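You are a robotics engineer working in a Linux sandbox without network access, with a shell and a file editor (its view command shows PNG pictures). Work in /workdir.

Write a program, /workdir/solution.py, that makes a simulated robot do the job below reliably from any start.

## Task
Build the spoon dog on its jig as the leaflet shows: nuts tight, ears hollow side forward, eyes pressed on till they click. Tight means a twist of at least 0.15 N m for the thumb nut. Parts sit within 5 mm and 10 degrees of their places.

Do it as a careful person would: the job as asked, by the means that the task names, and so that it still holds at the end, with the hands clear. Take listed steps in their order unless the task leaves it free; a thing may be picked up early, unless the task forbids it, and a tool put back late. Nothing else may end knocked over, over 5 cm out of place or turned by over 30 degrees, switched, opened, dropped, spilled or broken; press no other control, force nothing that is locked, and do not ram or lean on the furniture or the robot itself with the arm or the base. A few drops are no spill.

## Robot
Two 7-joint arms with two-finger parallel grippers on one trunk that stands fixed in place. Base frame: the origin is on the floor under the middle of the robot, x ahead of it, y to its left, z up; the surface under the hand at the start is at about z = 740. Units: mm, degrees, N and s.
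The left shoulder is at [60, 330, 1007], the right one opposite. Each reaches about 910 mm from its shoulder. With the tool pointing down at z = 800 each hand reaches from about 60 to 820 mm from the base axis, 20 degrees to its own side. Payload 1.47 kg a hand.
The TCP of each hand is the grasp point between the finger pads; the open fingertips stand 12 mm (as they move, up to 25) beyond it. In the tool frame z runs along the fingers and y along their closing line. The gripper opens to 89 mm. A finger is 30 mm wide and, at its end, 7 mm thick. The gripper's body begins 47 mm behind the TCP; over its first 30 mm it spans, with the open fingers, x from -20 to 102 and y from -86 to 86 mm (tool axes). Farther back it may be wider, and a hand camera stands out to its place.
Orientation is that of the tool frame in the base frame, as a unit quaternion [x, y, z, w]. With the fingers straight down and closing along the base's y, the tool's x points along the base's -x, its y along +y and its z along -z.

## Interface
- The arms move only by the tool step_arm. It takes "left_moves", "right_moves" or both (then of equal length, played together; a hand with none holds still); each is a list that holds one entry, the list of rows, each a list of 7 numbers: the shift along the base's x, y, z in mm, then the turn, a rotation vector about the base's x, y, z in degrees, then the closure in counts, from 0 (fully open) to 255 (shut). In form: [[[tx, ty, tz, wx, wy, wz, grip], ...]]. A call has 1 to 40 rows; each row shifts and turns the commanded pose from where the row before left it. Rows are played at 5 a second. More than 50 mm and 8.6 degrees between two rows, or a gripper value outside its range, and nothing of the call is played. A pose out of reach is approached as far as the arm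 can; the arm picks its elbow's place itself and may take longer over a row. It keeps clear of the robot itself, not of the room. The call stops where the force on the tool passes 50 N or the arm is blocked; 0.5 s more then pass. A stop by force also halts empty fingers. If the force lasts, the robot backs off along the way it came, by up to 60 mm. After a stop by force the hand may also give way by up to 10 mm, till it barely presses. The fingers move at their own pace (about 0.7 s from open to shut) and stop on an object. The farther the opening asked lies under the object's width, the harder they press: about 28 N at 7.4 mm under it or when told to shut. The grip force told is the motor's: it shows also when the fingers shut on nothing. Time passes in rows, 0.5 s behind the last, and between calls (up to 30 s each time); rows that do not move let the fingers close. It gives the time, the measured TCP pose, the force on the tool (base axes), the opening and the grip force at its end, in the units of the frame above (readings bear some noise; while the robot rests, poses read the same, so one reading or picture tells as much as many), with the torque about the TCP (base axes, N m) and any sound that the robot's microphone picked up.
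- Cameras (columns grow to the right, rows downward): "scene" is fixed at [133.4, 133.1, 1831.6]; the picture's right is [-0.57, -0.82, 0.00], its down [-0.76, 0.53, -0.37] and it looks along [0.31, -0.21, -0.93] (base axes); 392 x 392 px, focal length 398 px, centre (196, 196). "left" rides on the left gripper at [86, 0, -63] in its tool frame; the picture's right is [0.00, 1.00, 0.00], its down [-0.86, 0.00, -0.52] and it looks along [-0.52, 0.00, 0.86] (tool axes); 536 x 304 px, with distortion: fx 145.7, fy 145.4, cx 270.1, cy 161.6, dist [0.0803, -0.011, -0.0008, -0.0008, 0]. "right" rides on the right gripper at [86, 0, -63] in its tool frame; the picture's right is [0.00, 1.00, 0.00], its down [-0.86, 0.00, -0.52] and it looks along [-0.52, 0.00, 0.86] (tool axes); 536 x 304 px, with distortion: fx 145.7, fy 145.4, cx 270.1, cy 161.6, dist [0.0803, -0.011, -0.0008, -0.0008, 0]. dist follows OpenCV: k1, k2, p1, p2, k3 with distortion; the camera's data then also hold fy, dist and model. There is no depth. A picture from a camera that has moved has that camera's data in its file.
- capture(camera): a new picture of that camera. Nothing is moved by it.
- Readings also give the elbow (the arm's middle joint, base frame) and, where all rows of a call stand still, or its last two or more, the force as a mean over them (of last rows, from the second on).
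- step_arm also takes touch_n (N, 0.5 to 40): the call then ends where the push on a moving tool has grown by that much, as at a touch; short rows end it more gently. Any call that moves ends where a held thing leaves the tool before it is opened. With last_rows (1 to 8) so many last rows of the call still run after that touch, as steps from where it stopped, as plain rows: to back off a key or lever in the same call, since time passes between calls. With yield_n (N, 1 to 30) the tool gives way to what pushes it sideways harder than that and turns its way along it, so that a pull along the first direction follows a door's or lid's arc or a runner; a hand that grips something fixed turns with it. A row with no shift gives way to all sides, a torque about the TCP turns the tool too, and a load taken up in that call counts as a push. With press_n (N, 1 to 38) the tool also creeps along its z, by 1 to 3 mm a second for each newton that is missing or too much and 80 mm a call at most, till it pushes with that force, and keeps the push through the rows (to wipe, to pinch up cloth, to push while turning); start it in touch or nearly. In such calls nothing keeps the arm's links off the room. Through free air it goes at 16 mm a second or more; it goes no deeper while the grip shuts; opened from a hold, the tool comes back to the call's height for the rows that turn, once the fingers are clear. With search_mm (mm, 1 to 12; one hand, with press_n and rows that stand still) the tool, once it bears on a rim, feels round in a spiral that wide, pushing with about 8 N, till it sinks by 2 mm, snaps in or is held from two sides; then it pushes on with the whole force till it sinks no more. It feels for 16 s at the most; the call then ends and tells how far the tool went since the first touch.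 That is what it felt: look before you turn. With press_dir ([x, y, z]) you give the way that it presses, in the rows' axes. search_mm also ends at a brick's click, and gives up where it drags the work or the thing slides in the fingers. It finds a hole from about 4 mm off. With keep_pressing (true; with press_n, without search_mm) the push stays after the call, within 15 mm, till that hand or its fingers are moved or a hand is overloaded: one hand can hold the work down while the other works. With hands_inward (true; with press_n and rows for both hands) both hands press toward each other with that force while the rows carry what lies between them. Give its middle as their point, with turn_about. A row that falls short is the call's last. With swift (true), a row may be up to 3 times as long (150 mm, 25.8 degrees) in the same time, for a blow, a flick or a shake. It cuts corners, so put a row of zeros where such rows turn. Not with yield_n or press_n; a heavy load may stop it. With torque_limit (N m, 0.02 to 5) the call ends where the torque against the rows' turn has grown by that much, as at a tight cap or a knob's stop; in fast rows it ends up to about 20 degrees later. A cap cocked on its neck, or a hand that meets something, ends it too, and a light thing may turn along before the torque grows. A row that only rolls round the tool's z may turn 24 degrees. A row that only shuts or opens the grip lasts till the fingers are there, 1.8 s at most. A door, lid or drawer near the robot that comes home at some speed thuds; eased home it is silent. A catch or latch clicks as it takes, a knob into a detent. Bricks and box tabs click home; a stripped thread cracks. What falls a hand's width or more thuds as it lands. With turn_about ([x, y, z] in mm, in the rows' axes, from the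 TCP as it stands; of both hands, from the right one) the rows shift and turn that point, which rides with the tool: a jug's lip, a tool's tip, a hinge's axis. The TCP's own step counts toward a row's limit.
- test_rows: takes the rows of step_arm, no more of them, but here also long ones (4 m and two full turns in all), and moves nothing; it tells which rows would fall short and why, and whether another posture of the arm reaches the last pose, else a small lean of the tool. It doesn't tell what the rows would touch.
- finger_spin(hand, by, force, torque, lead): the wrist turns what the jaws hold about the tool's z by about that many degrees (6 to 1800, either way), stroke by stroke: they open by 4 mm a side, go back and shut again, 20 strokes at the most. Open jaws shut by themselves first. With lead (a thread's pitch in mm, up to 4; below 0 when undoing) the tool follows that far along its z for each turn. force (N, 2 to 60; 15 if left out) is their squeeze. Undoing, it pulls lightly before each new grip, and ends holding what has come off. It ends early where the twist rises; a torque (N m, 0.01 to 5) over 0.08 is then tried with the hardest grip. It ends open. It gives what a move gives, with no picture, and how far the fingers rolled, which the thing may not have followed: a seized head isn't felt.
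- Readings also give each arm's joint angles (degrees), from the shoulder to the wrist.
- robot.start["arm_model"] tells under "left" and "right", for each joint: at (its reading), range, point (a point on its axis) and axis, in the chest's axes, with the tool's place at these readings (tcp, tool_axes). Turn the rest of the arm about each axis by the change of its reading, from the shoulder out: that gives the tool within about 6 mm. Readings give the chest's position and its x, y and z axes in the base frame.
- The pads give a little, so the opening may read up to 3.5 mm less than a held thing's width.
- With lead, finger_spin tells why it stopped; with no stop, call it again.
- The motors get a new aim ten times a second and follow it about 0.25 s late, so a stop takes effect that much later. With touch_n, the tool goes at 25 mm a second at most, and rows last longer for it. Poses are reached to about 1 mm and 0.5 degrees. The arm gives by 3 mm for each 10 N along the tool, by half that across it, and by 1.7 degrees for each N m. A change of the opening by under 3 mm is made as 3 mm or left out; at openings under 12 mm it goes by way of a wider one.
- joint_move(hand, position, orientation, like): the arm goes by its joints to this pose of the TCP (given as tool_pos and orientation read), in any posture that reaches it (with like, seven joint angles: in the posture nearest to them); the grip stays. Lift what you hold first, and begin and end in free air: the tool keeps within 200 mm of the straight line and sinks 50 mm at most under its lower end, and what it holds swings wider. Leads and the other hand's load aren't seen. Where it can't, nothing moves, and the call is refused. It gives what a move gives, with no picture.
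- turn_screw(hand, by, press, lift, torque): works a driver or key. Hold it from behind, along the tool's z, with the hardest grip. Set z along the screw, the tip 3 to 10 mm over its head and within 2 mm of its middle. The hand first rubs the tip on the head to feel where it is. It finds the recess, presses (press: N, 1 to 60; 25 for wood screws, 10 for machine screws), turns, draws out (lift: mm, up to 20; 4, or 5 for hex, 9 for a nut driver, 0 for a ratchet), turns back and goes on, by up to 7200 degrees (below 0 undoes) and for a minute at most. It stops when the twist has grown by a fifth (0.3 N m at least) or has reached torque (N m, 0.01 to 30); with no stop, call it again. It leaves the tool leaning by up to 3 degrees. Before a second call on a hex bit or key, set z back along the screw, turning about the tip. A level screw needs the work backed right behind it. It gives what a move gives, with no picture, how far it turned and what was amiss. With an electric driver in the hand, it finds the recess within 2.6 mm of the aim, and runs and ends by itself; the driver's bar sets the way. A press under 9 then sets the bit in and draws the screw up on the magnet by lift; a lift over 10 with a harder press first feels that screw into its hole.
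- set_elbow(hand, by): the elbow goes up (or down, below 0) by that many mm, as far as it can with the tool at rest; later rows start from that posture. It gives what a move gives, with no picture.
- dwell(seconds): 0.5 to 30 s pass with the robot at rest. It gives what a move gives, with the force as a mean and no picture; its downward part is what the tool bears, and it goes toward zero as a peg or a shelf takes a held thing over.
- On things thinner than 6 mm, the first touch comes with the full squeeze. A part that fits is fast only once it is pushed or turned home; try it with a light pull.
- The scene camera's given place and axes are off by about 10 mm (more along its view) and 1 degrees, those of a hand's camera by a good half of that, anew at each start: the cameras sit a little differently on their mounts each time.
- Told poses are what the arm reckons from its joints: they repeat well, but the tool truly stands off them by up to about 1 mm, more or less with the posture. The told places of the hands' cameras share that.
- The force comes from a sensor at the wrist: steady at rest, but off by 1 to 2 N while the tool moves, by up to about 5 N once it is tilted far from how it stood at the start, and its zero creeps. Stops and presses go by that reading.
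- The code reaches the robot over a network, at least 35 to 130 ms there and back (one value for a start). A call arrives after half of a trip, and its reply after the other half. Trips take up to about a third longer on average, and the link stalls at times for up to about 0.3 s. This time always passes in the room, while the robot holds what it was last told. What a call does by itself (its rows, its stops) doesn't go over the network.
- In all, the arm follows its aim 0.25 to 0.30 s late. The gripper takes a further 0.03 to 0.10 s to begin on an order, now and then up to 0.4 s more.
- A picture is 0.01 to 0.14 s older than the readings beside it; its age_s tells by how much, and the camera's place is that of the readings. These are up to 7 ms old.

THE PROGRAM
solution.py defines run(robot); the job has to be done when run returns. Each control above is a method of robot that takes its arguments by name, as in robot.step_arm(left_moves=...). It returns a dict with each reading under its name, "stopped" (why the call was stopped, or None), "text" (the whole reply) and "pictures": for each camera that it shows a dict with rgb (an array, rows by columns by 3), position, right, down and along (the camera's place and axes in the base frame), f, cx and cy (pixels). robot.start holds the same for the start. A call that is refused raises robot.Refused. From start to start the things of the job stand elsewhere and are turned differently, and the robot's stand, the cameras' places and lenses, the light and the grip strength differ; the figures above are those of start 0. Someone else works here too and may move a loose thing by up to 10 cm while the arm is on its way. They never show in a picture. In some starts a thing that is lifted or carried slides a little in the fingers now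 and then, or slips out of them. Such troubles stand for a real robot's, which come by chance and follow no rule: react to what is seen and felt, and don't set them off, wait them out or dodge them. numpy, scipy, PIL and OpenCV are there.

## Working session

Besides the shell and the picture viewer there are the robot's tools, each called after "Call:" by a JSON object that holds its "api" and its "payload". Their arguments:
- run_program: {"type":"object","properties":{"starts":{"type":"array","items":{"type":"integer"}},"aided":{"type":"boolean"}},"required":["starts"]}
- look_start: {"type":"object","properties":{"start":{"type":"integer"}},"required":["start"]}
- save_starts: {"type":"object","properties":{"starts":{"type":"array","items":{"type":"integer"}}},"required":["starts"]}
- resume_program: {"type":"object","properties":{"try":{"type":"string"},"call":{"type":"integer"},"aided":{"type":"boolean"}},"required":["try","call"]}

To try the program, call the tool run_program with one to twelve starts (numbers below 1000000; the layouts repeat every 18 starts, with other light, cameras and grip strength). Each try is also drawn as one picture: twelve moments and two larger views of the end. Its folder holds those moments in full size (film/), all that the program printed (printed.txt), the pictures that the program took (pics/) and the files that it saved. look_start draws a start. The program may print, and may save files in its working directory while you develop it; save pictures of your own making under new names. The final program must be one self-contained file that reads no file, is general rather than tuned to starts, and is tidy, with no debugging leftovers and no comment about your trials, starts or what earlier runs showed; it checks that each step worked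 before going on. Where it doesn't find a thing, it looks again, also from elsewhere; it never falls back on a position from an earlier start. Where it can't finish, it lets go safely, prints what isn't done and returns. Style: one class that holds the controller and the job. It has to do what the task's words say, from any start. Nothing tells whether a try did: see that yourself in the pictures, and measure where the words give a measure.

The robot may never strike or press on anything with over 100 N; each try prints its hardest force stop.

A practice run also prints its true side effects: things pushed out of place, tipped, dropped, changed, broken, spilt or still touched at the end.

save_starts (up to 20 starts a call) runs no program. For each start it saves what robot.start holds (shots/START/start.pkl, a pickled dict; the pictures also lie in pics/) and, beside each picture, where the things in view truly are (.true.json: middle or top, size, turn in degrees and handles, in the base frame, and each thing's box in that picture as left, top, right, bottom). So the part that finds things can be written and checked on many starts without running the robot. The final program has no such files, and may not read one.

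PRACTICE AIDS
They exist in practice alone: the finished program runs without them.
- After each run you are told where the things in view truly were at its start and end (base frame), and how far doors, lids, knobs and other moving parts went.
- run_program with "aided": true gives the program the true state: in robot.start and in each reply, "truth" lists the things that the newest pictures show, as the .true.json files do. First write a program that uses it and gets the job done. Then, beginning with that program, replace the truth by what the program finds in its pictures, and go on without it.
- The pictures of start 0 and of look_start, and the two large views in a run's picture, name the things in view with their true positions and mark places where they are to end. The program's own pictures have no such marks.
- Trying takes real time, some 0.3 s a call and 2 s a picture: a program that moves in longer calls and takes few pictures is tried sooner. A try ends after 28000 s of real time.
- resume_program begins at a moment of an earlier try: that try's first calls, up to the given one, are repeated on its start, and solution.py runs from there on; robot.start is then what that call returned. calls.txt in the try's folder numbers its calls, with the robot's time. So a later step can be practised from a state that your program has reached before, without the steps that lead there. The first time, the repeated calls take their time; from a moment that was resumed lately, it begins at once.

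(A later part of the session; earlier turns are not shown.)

```bash
cd /workdir; cat src/h_robot.py
```

```text
# ---------------------------------------------------------------- the controller and the job

class Trouble(Exception):
    """A step didn't go as planned."""


class Blocked(Trouble):
    """A hand can't get where it is to go."""


class Lost(Trouble):
    """A thing isn't where it was thought to be."""

    def __init__(self, thing, message):
        super().__init__(message)
        self.thing = thing


def facing(place, yaw=0.0, lean=0.0):
    """A tool pose with the fingers down, leaning that far away from the camera's side."""
    return shift(place) @ turn(Z, yaw) @ turn(Y, 180 - lean)


SLANTS = ((-0.7, 0.5, 1), (-0.2, -0.8, 1), (0.3, 0.3, 1))  # three sides from which to look at a thing


def other(hand):
    return HANDS[hand == "left"]


def viewpoints(target, distance):
    """Tool poses whose cameras show a point from about that far, and how far each view is from the ideal."""
    attitudes = [(lean, 0) for lean in (0, -20, 20, -40, 40, -60, -80)] + list(itertools.product((25, 60), (90, -90)))
    tools = np.array([facing(target, yaw, lean) @ turn(Z, roll)
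                      for yaw in range(0, 360, 20) for lean, roll in attitudes])
    tilts, farther = np.array(list(itertools.product((0, 14, 28), (1.0, 1.25, 1.6, 2.2)))).T
    backs = np.array([shift(-apply(MOUNT, turn(X, tilt)[:3, 2] * length))
                      for tilt, length in zip(tilts, distance * farther)])
    return (tools[:, None] @ backs).reshape(-1, 4, 4), np.tile((tilts / 30) ** 2 + 4 * (farther - 1), len(tools))


def from_side(wish, yaw=None):
    """A rating of views by how nearly they are from the wished direction, with the tool turned to that yaw."""
    def dislike(tools, sides):
        askew = 0 if yaw is None else angle(tools[:, :3, 0] * [1, 1, 0], facing((0, 0, 0), yaw)[:3, 0])
        return (angle(sides, wish) / 15) ** 2 + (askew / 40) ** 2
    return dislike


class SpoonDog:
    def __init__(self, robot):
        self.robot = robot
        self.readings = dict(robot.start)
        self.arms = {hand: make_arm(robot.start["arm_model"][hand], robot.start["chest position"]) for hand in HANDS}
        self.mounts = {hand: MOUNT.copy() for hand in HANDS}
        self.grip = {hand: 0.0 for hand in HANDS}
        self.held = {hand: None for hand in HANDS}
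        self.trail = {hand: [] for hand in HANDS}
        self.things = []
        self.steps = leaflet_steps()
        self.jig = None
        self.sounds = []
        self.doubted = []
        self.shunned = []
        self.searches = 0
        self.unexplored = TALLEST_PART

    # ------------------------------------------------------------ readings and single calls

    def tool(self, hand):
        rotation = Rotation.from_quat(self.readings[hand + "_orientation"]).as_matrix()
        return pose(rotation, self.readings[hand + "_tool_pos"])

    def joints(self, hand):
        """The arm's posture. Of the two sets of shoulder angles that give it, the one with less twist."""
        joints = np.array(self.readings[hand + "_joint angles"], float)
        if abs(joints[0]) + abs(joints[2]) > 180:
            joints[:3] = joints[0] % 360 - 180, -joints[1], joints[2] % 360 - 180
        return joints

    def gap(self, hand):
        return float(self.readings[hand + "_finger_gap"])

    def force(self, hand):
        """The force on the tool, as a mean where the last call ended at rest."""
        return np.array(self.readings.get(hand + "_mean force", self.readings[hand + "_ft_force"]), float)

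    def call(self, control, **arguments):
        try:
            reply = getattr(self.robot, control)(**arguments)
        except self.robot.Refused as refusal:
            raise Trouble(f"{control} was refused: {refusal}") from refusal
        if "left_tool_pos" in reply or "right_tool_pos" in reply:
            self.readings = {**{key: value for key, value in self.readings.items() if "mean" not in key}, **reply}
            for hand, thing in self.held.items():
                if thing:
                    thing.pose = self.tool(hand) @ thing.in_hand
        if reply.get("heard"):
            self.sounds.append(str(reply["heard"]))
            self.note("heard", reply["heard"])
        return reply

    def play(self, hand, rows, **options):
        """Plays rows with one hand and tells why they were stopped, if they were."""
        for first in range(0, len(rows), 40):
            stopped = self.call("step_arm", **{hand + "_moves": [rows[first:first + 40]]}, **options)["stopped"]
            dropped = "left the tool" in (stopped or "")
            for holder, thing in self.held.items():
                if thing and (dropped or self.gap(holder) < thing.gap - max(0.8, 0.3 * thing.gap)):
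                    self.check_hold(holder)
            if stopped:
                return stopped
        return None

    def check_hold(self, hand):
        """Tells, once the fingers have come to rest, what has become of a thing that has moved between them."""
        thing = self.held[hand]
        self.call("step_arm", **{hand + "_moves": [self.still(hand, 2)]})
        thing.gap = self.gap(hand)
        if thing.gap < 0.8:
            self.held[hand] = None
            raise Lost(thing, f"the {thing.name} slipped out of the fingers")
        thing.misses += MOST_MISSES
        raise Trouble(f"the {thing.name} has slid in the fingers")

    def still(self, hand, count=1):
        return [[0.0] * 6 + [self.grip[hand]]] * count

    def line(self, hand, *tools, stride=25.0, rest=1, **options):
        """Moves the tool straight through the poses."""
        for way in (tools, tools[-1:]):
            rows = rows_along([self.tool(hand), *way], self.grip[hand], stride)
            stopped = self.play(hand, rows + self.still(hand, rest), **options)
            miss = inv(tools[-1]) @ self.tool(hand)
            if stopped or norm(miss[:3, 3]) > 25 or turned(miss) > 8:
                break
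            if norm(miss[:3, 3]) < 2 + stride / 6 and turned(miss) < 3:
                return
        raise Blocked(f"the {hand} hand didn't get where it was sent: {stopped or 'it fell short'}")

    def set_gap(self, hand, gap):
        if self.grip[hand] != counts(gap):
            self.grip[hand] = counts(gap)
            self.play(hand, self.still(hand))

    def picture(self, hand):
        shot = self.call("capture", camera=hand)["pictures"][hand]
        picture = make_picture(shot, hand, round(self.gap(hand), 1), self.mounts)
        if self.held[hand]:
            picture.load = apply(self.held[hand].in_hand, self.held[hand].mesh.faces)
        return picture

    def feel(self, hand, target, force, stride=2.0, **options):
        """Moves the tool slowly to a pose and tells whether it met something on the way."""
        rows = rows_along([self.tool(hand), target], self.grip[hand], stride) + self.still(hand)
        return bool(self.play(hand, rows, touch_n=force, **options))

    # ------------------------------------------------------------ keeping clear

    def above_floor(self, tools, points):
        """For each tool pose, how far points that ride with the tool stay from the floor and the wall."""
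        heights = tools[:, 2, :3] @ points.T + tools[:, 2, 3:]
        least = heights.min(1) - TABLE - self.unexplored
        if self.jig:
            wall = self.jig.pose[0, 3] + TABLE_TOP[0][1]
            least = np.minimum(least, wall - (tools[:, 0, :3] @ points.T + tools[:, 0, 3:]).max(1))
        rows, columns = np.nonzero((heights < TABLE + 40) & (least > 0)[:, None])
        low = (tools[rows, :3, :3] @ points[columns, :, None])[..., 0] + tools[rows, :3, 3]
        np.minimum.at(least, rows, low[:, 2] - floor_under(low, self.things))
        return least

    def obstacles(self, hand, skip=None, with_other=True):
        """Points on all that a hand has to keep clear of."""
        points = [apply(thing.pose, thing.points) for thing in self.things + self.doubted
                  if thing not in (skip, self.held[hand])]
        if with_other:
            points.append(apply(self.tool(other(hand)), hand_points(round(self.gap(other(hand))))))
        return np.concatenate(points + [TRUNK])

    def room(self, tools, gap, points):
        """For each tool pose, how far the hand stays from the floor, which it may graze, and from the points."""
        clear = self.above_floor(tools, hand_points(round(gap))) + 1.0
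        free = clear > 0
        clear[free] = np.minimum(clear[free], hand_clearance(tools[free], gap, points))
        return clear

    def load_room(self, hand, tools, points):
        """For each tool pose, how far what the hand holds stays from the floor and from the points."""
        if not self.held[hand]:
            return np.full(len(tools), np.inf)
        load = apply(self.held[hand].in_hand, thinned(self.held[hand].points, 4.0))
        nearest = cKDTree(points).query(apply(tools, load), distance_upper_bound=30)[0].min(1)
        return np.minimum(nearest, self.above_floor(tools, load))

    def tool_room(self, hand, tools):
        """For each tool pose, how far the hand as it is, and what it holds, stay from all else."""
        points = self.obstacles(hand)
        near = cKDTree(tools[:, :3, 3]).query(points, distance_upper_bound=300)[0]
        points = np.concatenate([points[near < 60], thinned(points[(near >= 60) & (near < 300)], 6.0), TRUNK[:1]])
        return np.minimum(self.room(tools, self.gap(hand), points), self.load_room(hand, tools, points))

    def arm_room(self, hand, joints, points):
        """For each posture, how far the arm's links stay from the table and the points."""
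        middles, radii = link_balls(self.arms[hand], joints)
        distance = np.minimum(cKDTree(points).query(middles, distance_upper_bound=130)[0], middles[..., 2] - TABLE)
        return (distance - radii).min(1)

    def between_arms(self, hand, joints, their_joints):
        """For postures of both arms, how far the links of one stay from the links of the other."""
        middles, radii = link_balls(self.arms[hand], joints)
        theirs = link_balls(self.arms[other(hand)], their_joints)[0]
        return (norm(middles[:, :, None] - theirs[:, None]) - radii - radii[:, None]).min((1, 2))

    def link_room(self, hand, joints):
        """For each posture, how far the arm's links stay from all else, and its hand from the other arm's links."""
        tools, theirs = forward(self.arms[hand], joints)[0], self.joints(other(hand))[None]
        middles, radii = link_balls(self.arms[other(hand)], theirs)
        to_hand = hand_distance(apply(inv(tools), middles[0]).reshape(-1, 3), self.gap(hand)).reshape(len(tools), -1)
        return np.min([self.arm_room(hand, joints, thinned(self.obstacles(hand)[:-len(TRUNK)], 10.0)),
                       self.between_arms(hand, joints, theirs), (to_hand - radii).min(1)], 0)

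    def posture_cost(self, hand, tools, points):
        """How awkward each tool pose is for the arm; infinite out of reach or with a link at the points."""
        if not len(tools):
            return np.zeros(0), np.zeros((0, 7))
        joints, awkward = inverse(self.arms[hand], tools)
        return np.where(self.arm_room(hand, joints, points) > 0, awkward, np.inf), joints

    # ------------------------------------------------------------ longer moves

    def lifted(self, hand, joints, height):
        """A posture with the tool about that much higher, drawn in toward the shoulder."""
        if not height:
            return joints
        arm = self.arms[hand]
        tool = forward(arm, joints[None])[0]
        inward = (arm.point[0] - tool[0, :3, 3]) * [1, 1, 0]
        tool[0, :3, 3] += height * (Z + unit(inward) * np.clip((norm(inward) - 450) / 300, 0, 0.7))
        result = inverse(arm, tool, joints, 10)[0][0]
        result[6] = joints[6]
        return result

    def detours(self, hand, start, goal):
        """Ways between two postures, each as the postures to pass: first straight or over the things, where an empty
        hand clears all that may stand on the table, then back the way it came, then round the things. A load may
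        also keep low till it is near."""
        arm, chance = self.arms[hand], np.random.default_rng(len(self.shunned))
        ends = forward(arm, np.array([start, goal]))[0]
        span = (ends[1] - ends[0])[:3, 3] * [1, 1, 0]
        rises = [(0, 0), (0, 50), (50, 0), (50, 50), (50, 120), (120, 50), (120, 120), (200, 200), (280, 280)]
        if norm(span) > 130 and not self.held[hand]:
            lowest = [apply(T, hand_points(round(self.gap(hand))))[:, 2].min() for T in ends]
            rises.insert(0, np.maximum(0, TABLE + TALLEST_PART + 20 - np.array(lowest)))
        for back, (first, last) in itertools.product((0, 70), rises):
            out, before = inverse(arm, ends @ shift(0, 0, -back), np.array([start, goal]), 8)[0]
            yield [start, out, self.lifted(hand, out, first), self.lifted(hand, before, last), before, goal]
        for short, bearing, rise in itertools.product((100, 150, 200), (0, -35, 35, -70, 70), (8, 35)):
            if self.held[hand] and norm(span) > short + 20:
                move = span - short * apply(turn(Z, bearing), unit(span)) + rise * Z
                moves = np.outer([0.25, 0.5, 0.75, 1, 1], move) + np.outer([0.6, 0.4, 0.2, 0, 0], rise * Z)
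                moves[-1, 2] = max(rise, (ends[1] - ends[0])[2, 3])
                passed, awkward = inverse(arm, np.array([shift(move) for move in moves]) @ ends[0], start, 14)
                if np.isfinite(awkward).all() and np.abs(np.diff([start, *passed], axis=0)).max() < 60:
                    yield [start, *passed, goal]
        back = []
        for stops in self.trail[hand][::-1]:
            back += stops[::-1]
            for rise in (0, 150):
                yield [start, *back, self.lifted(hand, back[-1], rise), self.lifted(hand, goal, rise), goal]
        for _ in range(60):
            backs = np.array([shift(0, 0, -length) for length in chance.uniform(0, 90, 2)])
            steps = chance.normal((-40, 0.25 * arm.point[0, 1], 50), 80, (2, 3)) * chance.uniform(0.3, 1.3, (2, 1))
            near = inverse(arm, ends @ backs, np.array([start, goal]), 8)[0]
            far, awkward = inverse(arm, np.array([shift(step) for step in steps]) @ ends @ backs, near, 12)
            if np.isfinite(awkward).all() and np.abs(far - near).max() < 120:
                yield [start, near[0], far[0], far[1], near[1], goal]

    def path_through(self, hand, stops):
        """The postures and tool poses on the way through some postures, and how far the tool has come at each."""
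        steps = [int((np.abs(b - a) * [3, 3, 2, 2, 1.3, 1.3, 0.8]).max() / 3) + 1 for a, b in zip(stops, stops[1:])]
        joints = np.vstack([np.linspace(a, b, count + 1) for a, b, count in zip(stops, stops[1:], steps)])
        tools = forward(self.arms[hand], joints)[0]
        along = np.concatenate([[0], np.cumsum(norm(np.diff(tools[:, :3, 3], axis=0)))])
        return Record(stops=stops, joints=joints, tools=tools, along=along)

    def route(self, hand, goal, slack):
        """A clear path to a posture, which may be tighter than wished by `slack` mm. A load is carried low and away
        from the table's rim."""
        paths = (self.path_through(hand, stops) for stops in self.detours(hand, self.joints(hand), goal))
        if self.held[hand]:
            load = apply(self.held[hand].in_hand, self.held[hand].middle[None])

            def risk(path):
                return fall_risk(apply(path.tools[1:], load)[:, 0], self.jig) @ np.diff(path.along)

            paths = itertools.chain(sorted(itertools.islice(paths, 48), key=risk), paths)
        best, most = None, -slack
        for number, path in enumerate(paths):
            clear = np.minimum(self.tool_room(hand, path.tools), self.link_room(hand, path.joints) + 12)
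            wanted = np.minimum(clear[0] + 0.15 * path.along, clear[-1] + 0.15 * (path.along[-1] - path.along))
            spare = (clear - wanted.clip(None, 20)).min()
            if spare > most and (spare > -1.5 or clear.min() > min(4, clear[0] - 1, clear[-1] - 1)):
                best, most, path.clear = path, spare, clear
            if best and most > -1.5 - 0.2 * max(0, number - 24):
                break
        self.note("route", hand, number, most if best else "none")
        if not best:
            raise Blocked(f"no clear way for the {hand} hand")
        return best

    def travel(self, hand, target, rest=1, slack=np.inf):
        """Takes the tool to a pose by a clear way, feeling along where that is tight, and the elbow up to where it
        was planned."""
        goal, awkward = inverse(self.arms[hand], target[None])
        if not np.isfinite(awkward[0]):
            raise Blocked(f"out of the {hand} hand's reach")
        path = self.route(hand, goal[0], slack)
        tools, self.trail[hand] = path.tools, self.trail[hand][-2:] + [path.stops]
        off_start, off_end = self.tool(hand)[:3, 3] - tools[0, :3, 3], target[:3, 3] - tools[-1, :3, 3]
        tools[:, :3, 3] += np.linspace(off_start, off_end, len(tools))
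        tools[-1], tight = target, maximum_filter(path.clear < 8, 7)
        for stretch in np.split(np.arange(len(tools)), np.flatnonzero(np.diff(tight)) + 1):
            if tight[stretch[0]]:
                self.note("tight", hand, path.clear[stretch].min(), path.along[stretch[[0, -1]]], path.along[-1])
                self.line(hand, *tools[stretch], stride=6.0, rest=rest, touch_n=12)
            else:
                self.line(hand, *tools[stretch], stride=24.0 if self.held[hand] else 42.0, rest=rest)
        planned, elbow = forward(self.arms[hand], np.array([goal[0], self.joints(hand)]))[1][:, 3]
        if norm(planned - elbow) > 60 and planned[2] - elbow[2] > 10:
            self.call("set_elbow", hand=hand, by=planned[2] - elbow[2])
            self.note("elbow", hand, planned - elbow, planned - forward(self.arms[hand], self.joints(hand)[None])[1][0, 3], (inv(target) @ self.tool(hand))[:3, 3])
            self.line(hand, target, rest=rest)

    def rest_pose(self, hand):
        joints = np.append(REST_POSTURE[:6], self.joints(hand)[6].clip(-120, 120))
        return forward(self.arms[hand], joints[None])[0][0]

    def parked(self, hand):
        off = inv(self.rest_pose(hand)) @ self.tool(hand)
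        return norm(off[:3, 3]) < 80 and angle(off[:3, 2], Z) < 25

    def park(self, hand):
        """Takes a hand out of the other's way."""
        if not self.parked(hand):
            self.travel(hand, self.rest_pose(hand), 0)
        self.trail[hand] = []

    # ------------------------------------------------------------ looking about

    def look_at(self, hand, target, distance, dislike, margin=20.0):
        """A picture of a point from about that far. `dislike` rates tool poses and the sides from which they look."""
        tools, cost = viewpoints(target, distance)
        cost = cost + dislike(tools, unit((tools @ MOUNT)[:, :3, 3] - target))
        points, joints, tries = thinned(self.obstacles(hand, with_other=False), 8.0), np.zeros((len(tools), 7)), 0
        total = np.full(len(tools), np.inf)
        groups = np.array_split(np.argsort(cost), 24)
        for group, later in zip(groups, [cost[group[0]] for group in groups[1:]] + [np.inf]):
            group = group[self.tool_room(hand, tools[group]) >= margin]
            if len(group):
                awkward, joints[group] = self.posture_cost(hand, tools[group], points)
                way = (np.abs(joints[group] - self.joints(hand)) * [1, 1, 1, 1, 1, 1, 0.6]).max(1)
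                tight = np.maximum(0, 45 - self.link_room(hand, joints[group]))
                total[group] = np.where(tight < 42, cost[group] + awkward + way / 60 + (tight / 20) ** 2, np.inf)
            while total.min() < later + 2 and tries < 6:
                best, tries = total.argmin(), tries + 1
                try:
                    self.travel(hand, tools[best], 2, 8.0 if tries < 5 else np.inf)
                    return self.picture(hand)
                except Blocked:
                    total[np.abs(joints - joints[best]).max(1) < 30] = np.inf
        raise Blocked(f"the {hand} hand can't look at {np.round(target)}")

    def find_the_jig(self):
        """Finds the jig and the leaflet from high above, and the cameras' rough places on the hands."""
        pictures = []
        for spots in ([(370, 40, -10), (440, 170, 10), (380, 320, 35)], [(520, 150, 60), (300, 100, 0)]):
            for hand, side in zip(HANDS, (1, -1)):
                self.park(other(hand))
                for x, y, yaw in spots:
                    self.travel(hand, facing((x, side * y + 50, 1070), side * yaw))
                    pictures.append(self.picture(hand))
                self.mounts[hand] = mount_by_fingers([picture for picture in pictures if picture.hand == hand])
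            found = find_jig(pictures)
            if found is not None:
                self.jig = make_thing(JIG, found)
                self.things += [self.jig, make_thing(LEAFLET, find_leaflet(pictures, self.jig))]
                return pictures
        raise Trouble("the jig isn't to be seen")

    def calibrate_cameras(self, pictures):
        """Looks at the jig from several sides with each hand and fits the cameras' poses."""
        for hand, side in zip(HANDS[::-1], (-1, 1)):
            self.park(other(hand))
            for wish, yaw, gap in (((-0.5, 0.6, 1), 50, OPEN), ((-0.7, -0.5, 1), 110, 50), ((0.1, -0.1, 1), 190, 20),
                                   ((0, 0.5, 1), 270, OPEN)):
                self.set_gap(hand, gap)
                dislike = from_side(np.multiply(wish, [1, side, 1]), side * yaw)
                pictures.append(self.look_at(hand, middle_of(self.jig) - 40 * Z, 235, dislike, 25.0))
        poses = []
        for hand in HANDS:
            own = [picture for picture in pictures if picture.hand == hand]
            jig = make_thing(JIG, self.jig.pose)
            fit(own[-4:], jig, np.array([6, 6, 4, 0.3, 0.3, 1.5]))
            score = calibrate(own, jig, np.array([4, 4, 1.5, 0.1, 0.1, 1]))
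            self.note("calibration", hand, score, untwist(inv(MOUNT) @ self.mounts[hand]) * [1, 1, 1, 57.3, 57.3, 57.3], jig.pose[:3, 3], heading(jig.pose))
            if score < 0.3:
                raise Trouble(f"the {hand} camera's pictures don't fit the jig")
            poses.append(jig.pose)
        self.jig.pose = poses[0] @ twist(untwist(inv(poses[0]) @ poses[1]) / 2)

    def survey(self, spots, distance, wish):
        """Pictures of the table from above each of the spots."""
        pictures = []
        for hand in sorted(HANDS, key=self.parked):
            shoulders = np.array([self.arms[each].point[0] for each in (hand, other(hand))])
            for spot in spots:
                if norm(shoulders - spot).argmin() == 0:
                    with contextlib.suppress(Blocked):
                        self.park(other(hand))
                        pictures.append(self.look_at(hand, spot, distance, from_side(wish)))
        return pictures

    def table_spots(self):
        offsets = [(-150, 380), (30, 380), (200, 360), (0, 190), (-160, 190), (-160, 0), (-160, -190), (0, -190),
                   (190, -270), (190, -400), (20, -380), (-150, -380)]
        return [self.jig.pose[:3, 3] + (x, y - 13, -12) for x, y in offsets]

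    def find(self, kind):
        return next((thing for thing in self.things if thing.kind is kind), None)

    def missing(self):
        """The kinds of the parts that the job needs and whose places aren't known."""
        kinds = [step.kind for step in self.steps]
        for thing in self.things:
            if thing.kind in kinds:
                kinds.remove(thing.kind)
        return kinds

    def gone(self, pictures, thing):
        """Whether a loose thing is missing from pictures that should show it."""
        close = [picture for picture in nearest_pictures(pictures, thing, 4)
                 if norm(camera(picture)[:3, 3] - middle_of(thing)) < 400]
        seen, others = make_thing(thing.kind, thing.pose), [each for each in self.things if each is not thing]
        score = fit(close, seen, np.array([1.5, 1.5, 0.5, 0.2, 0.2, 1.0]), others)
        self.note("absent?", thing.name, score, thing.score, len(close), seen.marks)
        return len(close) > 1 and seen.marks > 12 and score < min(0.33, 0.55 * thing.score)

    def follow_board(self, pictures, kind):
        """Finds a board anew. If it has been moved, what lay on it is forgotten."""
        old = self.find(kind)
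        new = find_board(pictures, kind, self.jig, [thing for thing in self.things if thing.slab and thing is not old])
        if new and old:
            score = fit(nearest_pictures(pictures, old, 5), make_thing(kind, old.pose), np.full(6, 0.3), search=False)
            self.note("board", kind.name, apart(kind, old.pose, new.pose), new.score, score)
            if apart(kind, old.pose, new.pose) < 3 or new.score < 1.15 * score:
                return
            self.things = [thing for thing in self.things if self.holder(thing) or not on_slab(middle_of(thing), old)]
        self.things += filter(None, [new])

    def take_stock(self, pictures, least):
        """Finds in the pictures the boards and parts whose places aren't known. Returns the doubtful finds."""
        for kind in (SPOON_BOARD, FITTINGS_BOARD):
            self.follow_board(pictures, kind)
        self.things = [thing for thing in self.things
                       if not thing.grips or thing.placed or self.holder(thing) or not self.gone(pictures, thing)]
        for board, kind, place, leans in RACKS:
            if kind in self.missing() and self.find(board):
                fits = [make_thing(kind, self.find(board).pose @ place @ turn(Y, lean)) for lean in leans]
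                if all(norm(middle_of(fits[0]) - middle_of(each)) > 15 for each in self.things if each.kind is kind):
                    close, doubt = nearest_pictures(pictures, fits[0], 4), np.array([1.3, 1.3, 0.5, 1.5, 1.5, 1.5])
                    for thing in fits:
                        thing.score, thing.racked = fit(close, thing, doubt, self.things), True
                    self.things += [thing for thing in [max(fits, key=lambda thing: thing.score)] if thing.score > 0.33]
        (x0, x1), (y0, y1) = TABLE_TOP
        doubtful = []
        for black, height in ((False, TALLEST_PART + 4), (True, 35)):
            kinds = [kind for kind in self.missing() if (kind.colour == BLACK) == black]
            if kinds:
                corner = self.jig.pose[:3, 3] * [1, 1, 0] + TABLE * Z
                found, others = find_parts(pictures, self.jig, self.things, kinds, corner + (x0 - 8, y0 - 8, -2),
                                           corner + (x1, y1 + 8, height), least)
                self.things += found
                doubtful += others
                self.note("found", [(thing.name, round(thing.score, 2), middle_of(thing).round()) for thing in found])
        return [thing for thing in doubtful if thing.kind in self.missing()]

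    def views_of(self, thing, distance=130):
        return [picture for wish in SLANTS for picture in self.survey([middle_of(thing)], distance, wish)]

    def look_closely(self, thing):
        """Takes a thing's pose anew from close by, whichever way up it lies."""
        pictures = self.views_of(thing)
        if pictures:
            seen = reconsidered(pictures, self.jig, thing, [each for each in self.things if each is not thing])
            self.note("closely", thing.name, thing.score, seen.score, middle_of(seen), "up", seen.pose[2, :3], "moved", apart(thing.kind, thing.pose, seen.pose))
            thing.pose, thing.score = seen.pose, seen.score

    def search(self, kinds, pictures=(), near=None):
        """Looks for what is missing till these kinds are found: near a place if one is given, then all over the
        table, then closer."""
        pictures, doubtful = list(pictures), []
        above = Z + 0.3 * (self.searches > 0) * turn(Z, 110 * self.searches)[:3, 0] - 0.15 * X
        self.searches += 1
        for stage in range(near is None, 4):
            if stage == 0:
                corners = ((-70, -70), (60, -60), (60, 60), (-70, 70))
                pictures += self.survey([near * [1, 1, 0] + (x, y, TABLE) for x, y in corners], 230, above)
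            elif stage == 1:
                self.unexplored = TALLEST_PART
                pictures += self.survey(self.table_spots(), 260, above)
            else:
                for wish in SLANTS:
                    pictures += self.survey([middle_of(thing) for thing in doubtful[:3]], 130, wish)
            doubtful = self.take_stock(pictures, 0.4 if stage < 3 else 0.27)
            self.unexplored = 45.0 * bool(set(kinds) & set(self.missing()))
            if not self.unexplored:
                return
        self.unexplored = 0.0

    def note(self, *words):
        pass
```

```bash
cd /workdir; ls runs | tail -14; W=260 ./lg 033_start44 0 45; ./cl 033_start44 60 78 left | cut -c1-200;  ./cl 033_start44 60 78 right | cut -c1-200
```

```text
031_start28
032_start28
033_start36
033_start37
033_start38
033_start40
033_start41
033_start42
033_start43
033_start44
033_start45
033_start46
033_start48
033_start49
[2 p0] elbow right [28.4 182 48.0] [20.6 58.2 5.3] [0.1 0.1 -0.1]
[9 p2] elbow left [-2.4 -80.3 12.8] [1.4 -42.8 4.8] [0.2 0.0 0.2]
[31 p10] elbow right [35.0 152 32.9] [20.6 54.9 4.3] [-0.2 -0.6 -0.1]
[43 p14] calibration left 0.72 [-3.5 -6.0 -0.9 -0.1 -0.1 0.1] [570 154 752] -89.99
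[43 p14] calibration right 0.68 [-8.8 6.1 7.7 0.4 0.4 0.1] [571 153 752] -89.95
[68 p26] found ((nut 0.75 [547 63.0 761]) (nut 0.73 [523 10.0 761]) (left hind leg 0.69 [705 -263 795]) (spine 0.68 [446 226 759]) (nut 0.68 [360 -40.0 759]) (right hind leg 0.67 [558 -126 791]) (right front leg 0.66 [693 -139 791]))
[68 p26] found ((eye 0.83 [644 -61.0 747]) (eye 0.80 [497 -163 747]))
[74 p28] heard thud, thud
[74 p28] elbow right [10.8 -67.7 10.9] [6.5 -43.9 5.2] [0.3 0.6 0.0]
[82 p31] elbow right [2.0 -102 20.3] [1.5 -60.9 6.5] [-0.2 -0.0 0.1]
[90 p35] board spoon board 0.00 0.69 0.74
[90 p35] board fittings board 0.09 0.67 0.72
[90 p35] found ()
[90 p35] board spoon board 0.00 0.69 0.74
[90 p35] board fittings board 0.09 0.67 0.72
[90 p35] found ()
[90 p35] way nut left set down 2.12 width 23.00 tip [0.0 -5.7 7.6] z [0.0 0.3 -1.0] leans (15 15)
[98 p38] locate nut 0.69 was 0.75 [0.4 -0.6 -1.0 -0.1 -0.2 0.0]
[100 p38] at grasp nut [0.1 -0.6 0.2]
[101 p38] closed 23.70 for 23.00 (-0.70 0.50 -0.10)
[101 p38] lift 4 3.46 5.12 12.00
[102 p38] way nut left set down 0.15 width 23.00 tip [-0.0 -5.8 7.5] z [-0.0 0.3 -1.0] leans (15)
[103 p38] stopped step_arm stopped in row 6 (left hand): the held thing left the tool; the commanded pose is now the measured one
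[104 p38] TROUBLE the nut slipped out of the fingers
[112 p42] board fittings board 1.13 0.60 0.63
[112 p42] found ((nut 0.68 [406 162 749]))
[118 p45] closely nut 0.68 0.68 [405 163 749] up [0.0 0.0 -1.0] moved 0.73
[118 p45]    truth [0.3 0.1 0.0] tilt 179.77 180
[118 p45] way nut right set down 0.31 width 23.00 tip [0.0 -0.0 6.3] z [0.0 -0.0 -1.0] leans (0 0)
[120 p45] elbow left [32.9 -138 27.0] [19.6 -52.3 4.0] [-0.4 -0.1 -0.0]
[128 p48] locate nut 0.68 was 0.73 [0.2 -0.2 0.1 -0.1 -0.2 0.4]
[130 p48] at grasp nut [0.6 0.4 0.2]
[131 p48] closed 23.70 for 23.00 (-0.20 0.30 0.50)
[131 p48] lift 0 6.63 6.63 12.00
[132 p48] way nut right set down 0.00 width 23.00 tip [-0.0 0.6 6.0] z [-0.0 0.0 -1.0] leans (0)
[137 p49] elbow left [18.8 -89.9 14.3] [9.5 -46.4 3.7] [-0.1 -0.7 -0.2]
[139 p50] watch [-0.5 8.7 4.9] 149.22 own [6.2 -3.5 7.0]
[140 p50] blocked travel the left hand didn't get where it was sent: it fell short
[142 p51] watch [-6.8 5.5 4.9] 266.98 own [6.2 -3.5 7.0]
[143 p51] in hand nut 0 0 0.62 175 [-0.3 -0.0 -0.1] [-0.6 -0.4 -0.1]
[143 p51]    truth [-0.3 0.8 0.3] tilt 1.13 0
[145 p51] set down nut [0.1 0.2 -0.6]
[147 p51] way spine left mount 8.02 width 5.80 tip [0.0 7.8 25.8] z [0.0 1.0 -0.3] leans (20 75)
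[149 p51] elbow right [32.4 129 23.4] [19.1 55.4 3.9] [-0.3 0.1 0.1]
[157 p54] locate spine 0.62 was 0.68 [0.4 0.8 5.3 0.4 2.4 0.3]
61 step_arm {} " tool_pos: [352.9, 466.5, 1088.1] ft_force: [-0.2, -0.2, -0.2] finger_gap: 89.0
63 step_arm {} " tool_pos: [352.8, 466.5, 1088.0] ft_force: [-0.1, 0.3, -0.2] finger_gap: 89.0
65 step_arm {} " tool_pos: [352.8, 466.5, 1088.0] ft_force: [-0.2, 0.5, -0.2] finger_gap: 89.0
67 step_arm {} " tool_pos: [352.6, 466.3, 1087.8] ft_force: [0.3, 0.1, -0.3] finger_gap: 89.0
69 step_arm {} " tool_pos: [352.5, 466.6, 1087.9] ft_force: [0.0, 0.3, -0.3] finger_gap: 89.0
71 step_arm {} " tool_pos: [352.7, 466.4, 1087.8] ft_force: [-0.3, 0.5, -0.4] finger_gap: 89.0
73 step_arm {} " tool_pos: [352.6, 466.5, 1087.9] ft_force: [-0.1, 0.4, -0.3] finger_gap: 89.0
74 set_elbow {'hand': 'right', 'by': np.float64(10.892950844800907)} ' tool_pos: [352.6, 466.4, 1087.9] ft_force: [-0.3, 0.5, -0.2] finger_gap: 89.0 heard: thud, thud'

75 step_arm {} " tool_pos: [352.7, 466.4, 1087.9] ft_force: [-0.4, 0.4, -0.1] finger_gap: 89.0
77 step_arm {} " tool_pos: [352.7, 466.3, 1087.9] ft_force: [-0.1, 0.6, -0.2] finger_gap: 89.0
61 step_arm {} " tool_pos: [694.4, -129.7, 893.5] ft_force: [0.2, -0.3, 0.2] finger_gap: 89.0
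63 step_arm {} " tool_pos: [698.5, -236.8, 893.0] ft_force: [0.2, -0.1, 0.3] finger_gap: 89.0
65 step_arm {} " tool_pos: [522.3, -215.3, 911.0] ft_force: [0.3, 0.0, 0.2] finger_gap: 89.0
67 step_arm {} " tool_pos: [365.5, -193.4, 910.6] ft_force: [0.2, 0.1, 0.3] finger_gap: 89.0
69 step_arm {} " tool_pos: [519.4, -284.5, 842.2] ft_force: [0.0, -0.2, 0.0] finger_gap: 89.0
71 step_arm {} " tool_pos: [537.6, -288.1, 838.4] ft_force: [0.1, 0.0, 0.0] finger_gap: 89.0
73 step_arm {} " tool_pos: [627.3, -284.2, 837.5] ft_force: [-0.1, -0.1, -0.1] finger_gap: 89.0
74 set_elbow {'hand': 'right', 'by': np.float64(10.892950844800907)} ' tool_pos: [627.3, -284.2, 836.8] ft_force: [0.0, 0.1, 0.0] finger_gap: 89.0 heard: thud, thud'

75 step_arm {} " tool_pos: [626.2, -285.2, 836.7] ft_force: [0.0, 0.0, 0.2] finger_gap: 89.0
77 step_arm {} " tool_pos: [514.4, -255.0, 842.4] ft_force: [0.1, 0.0, 0.2] finger_gap: 89.0
```

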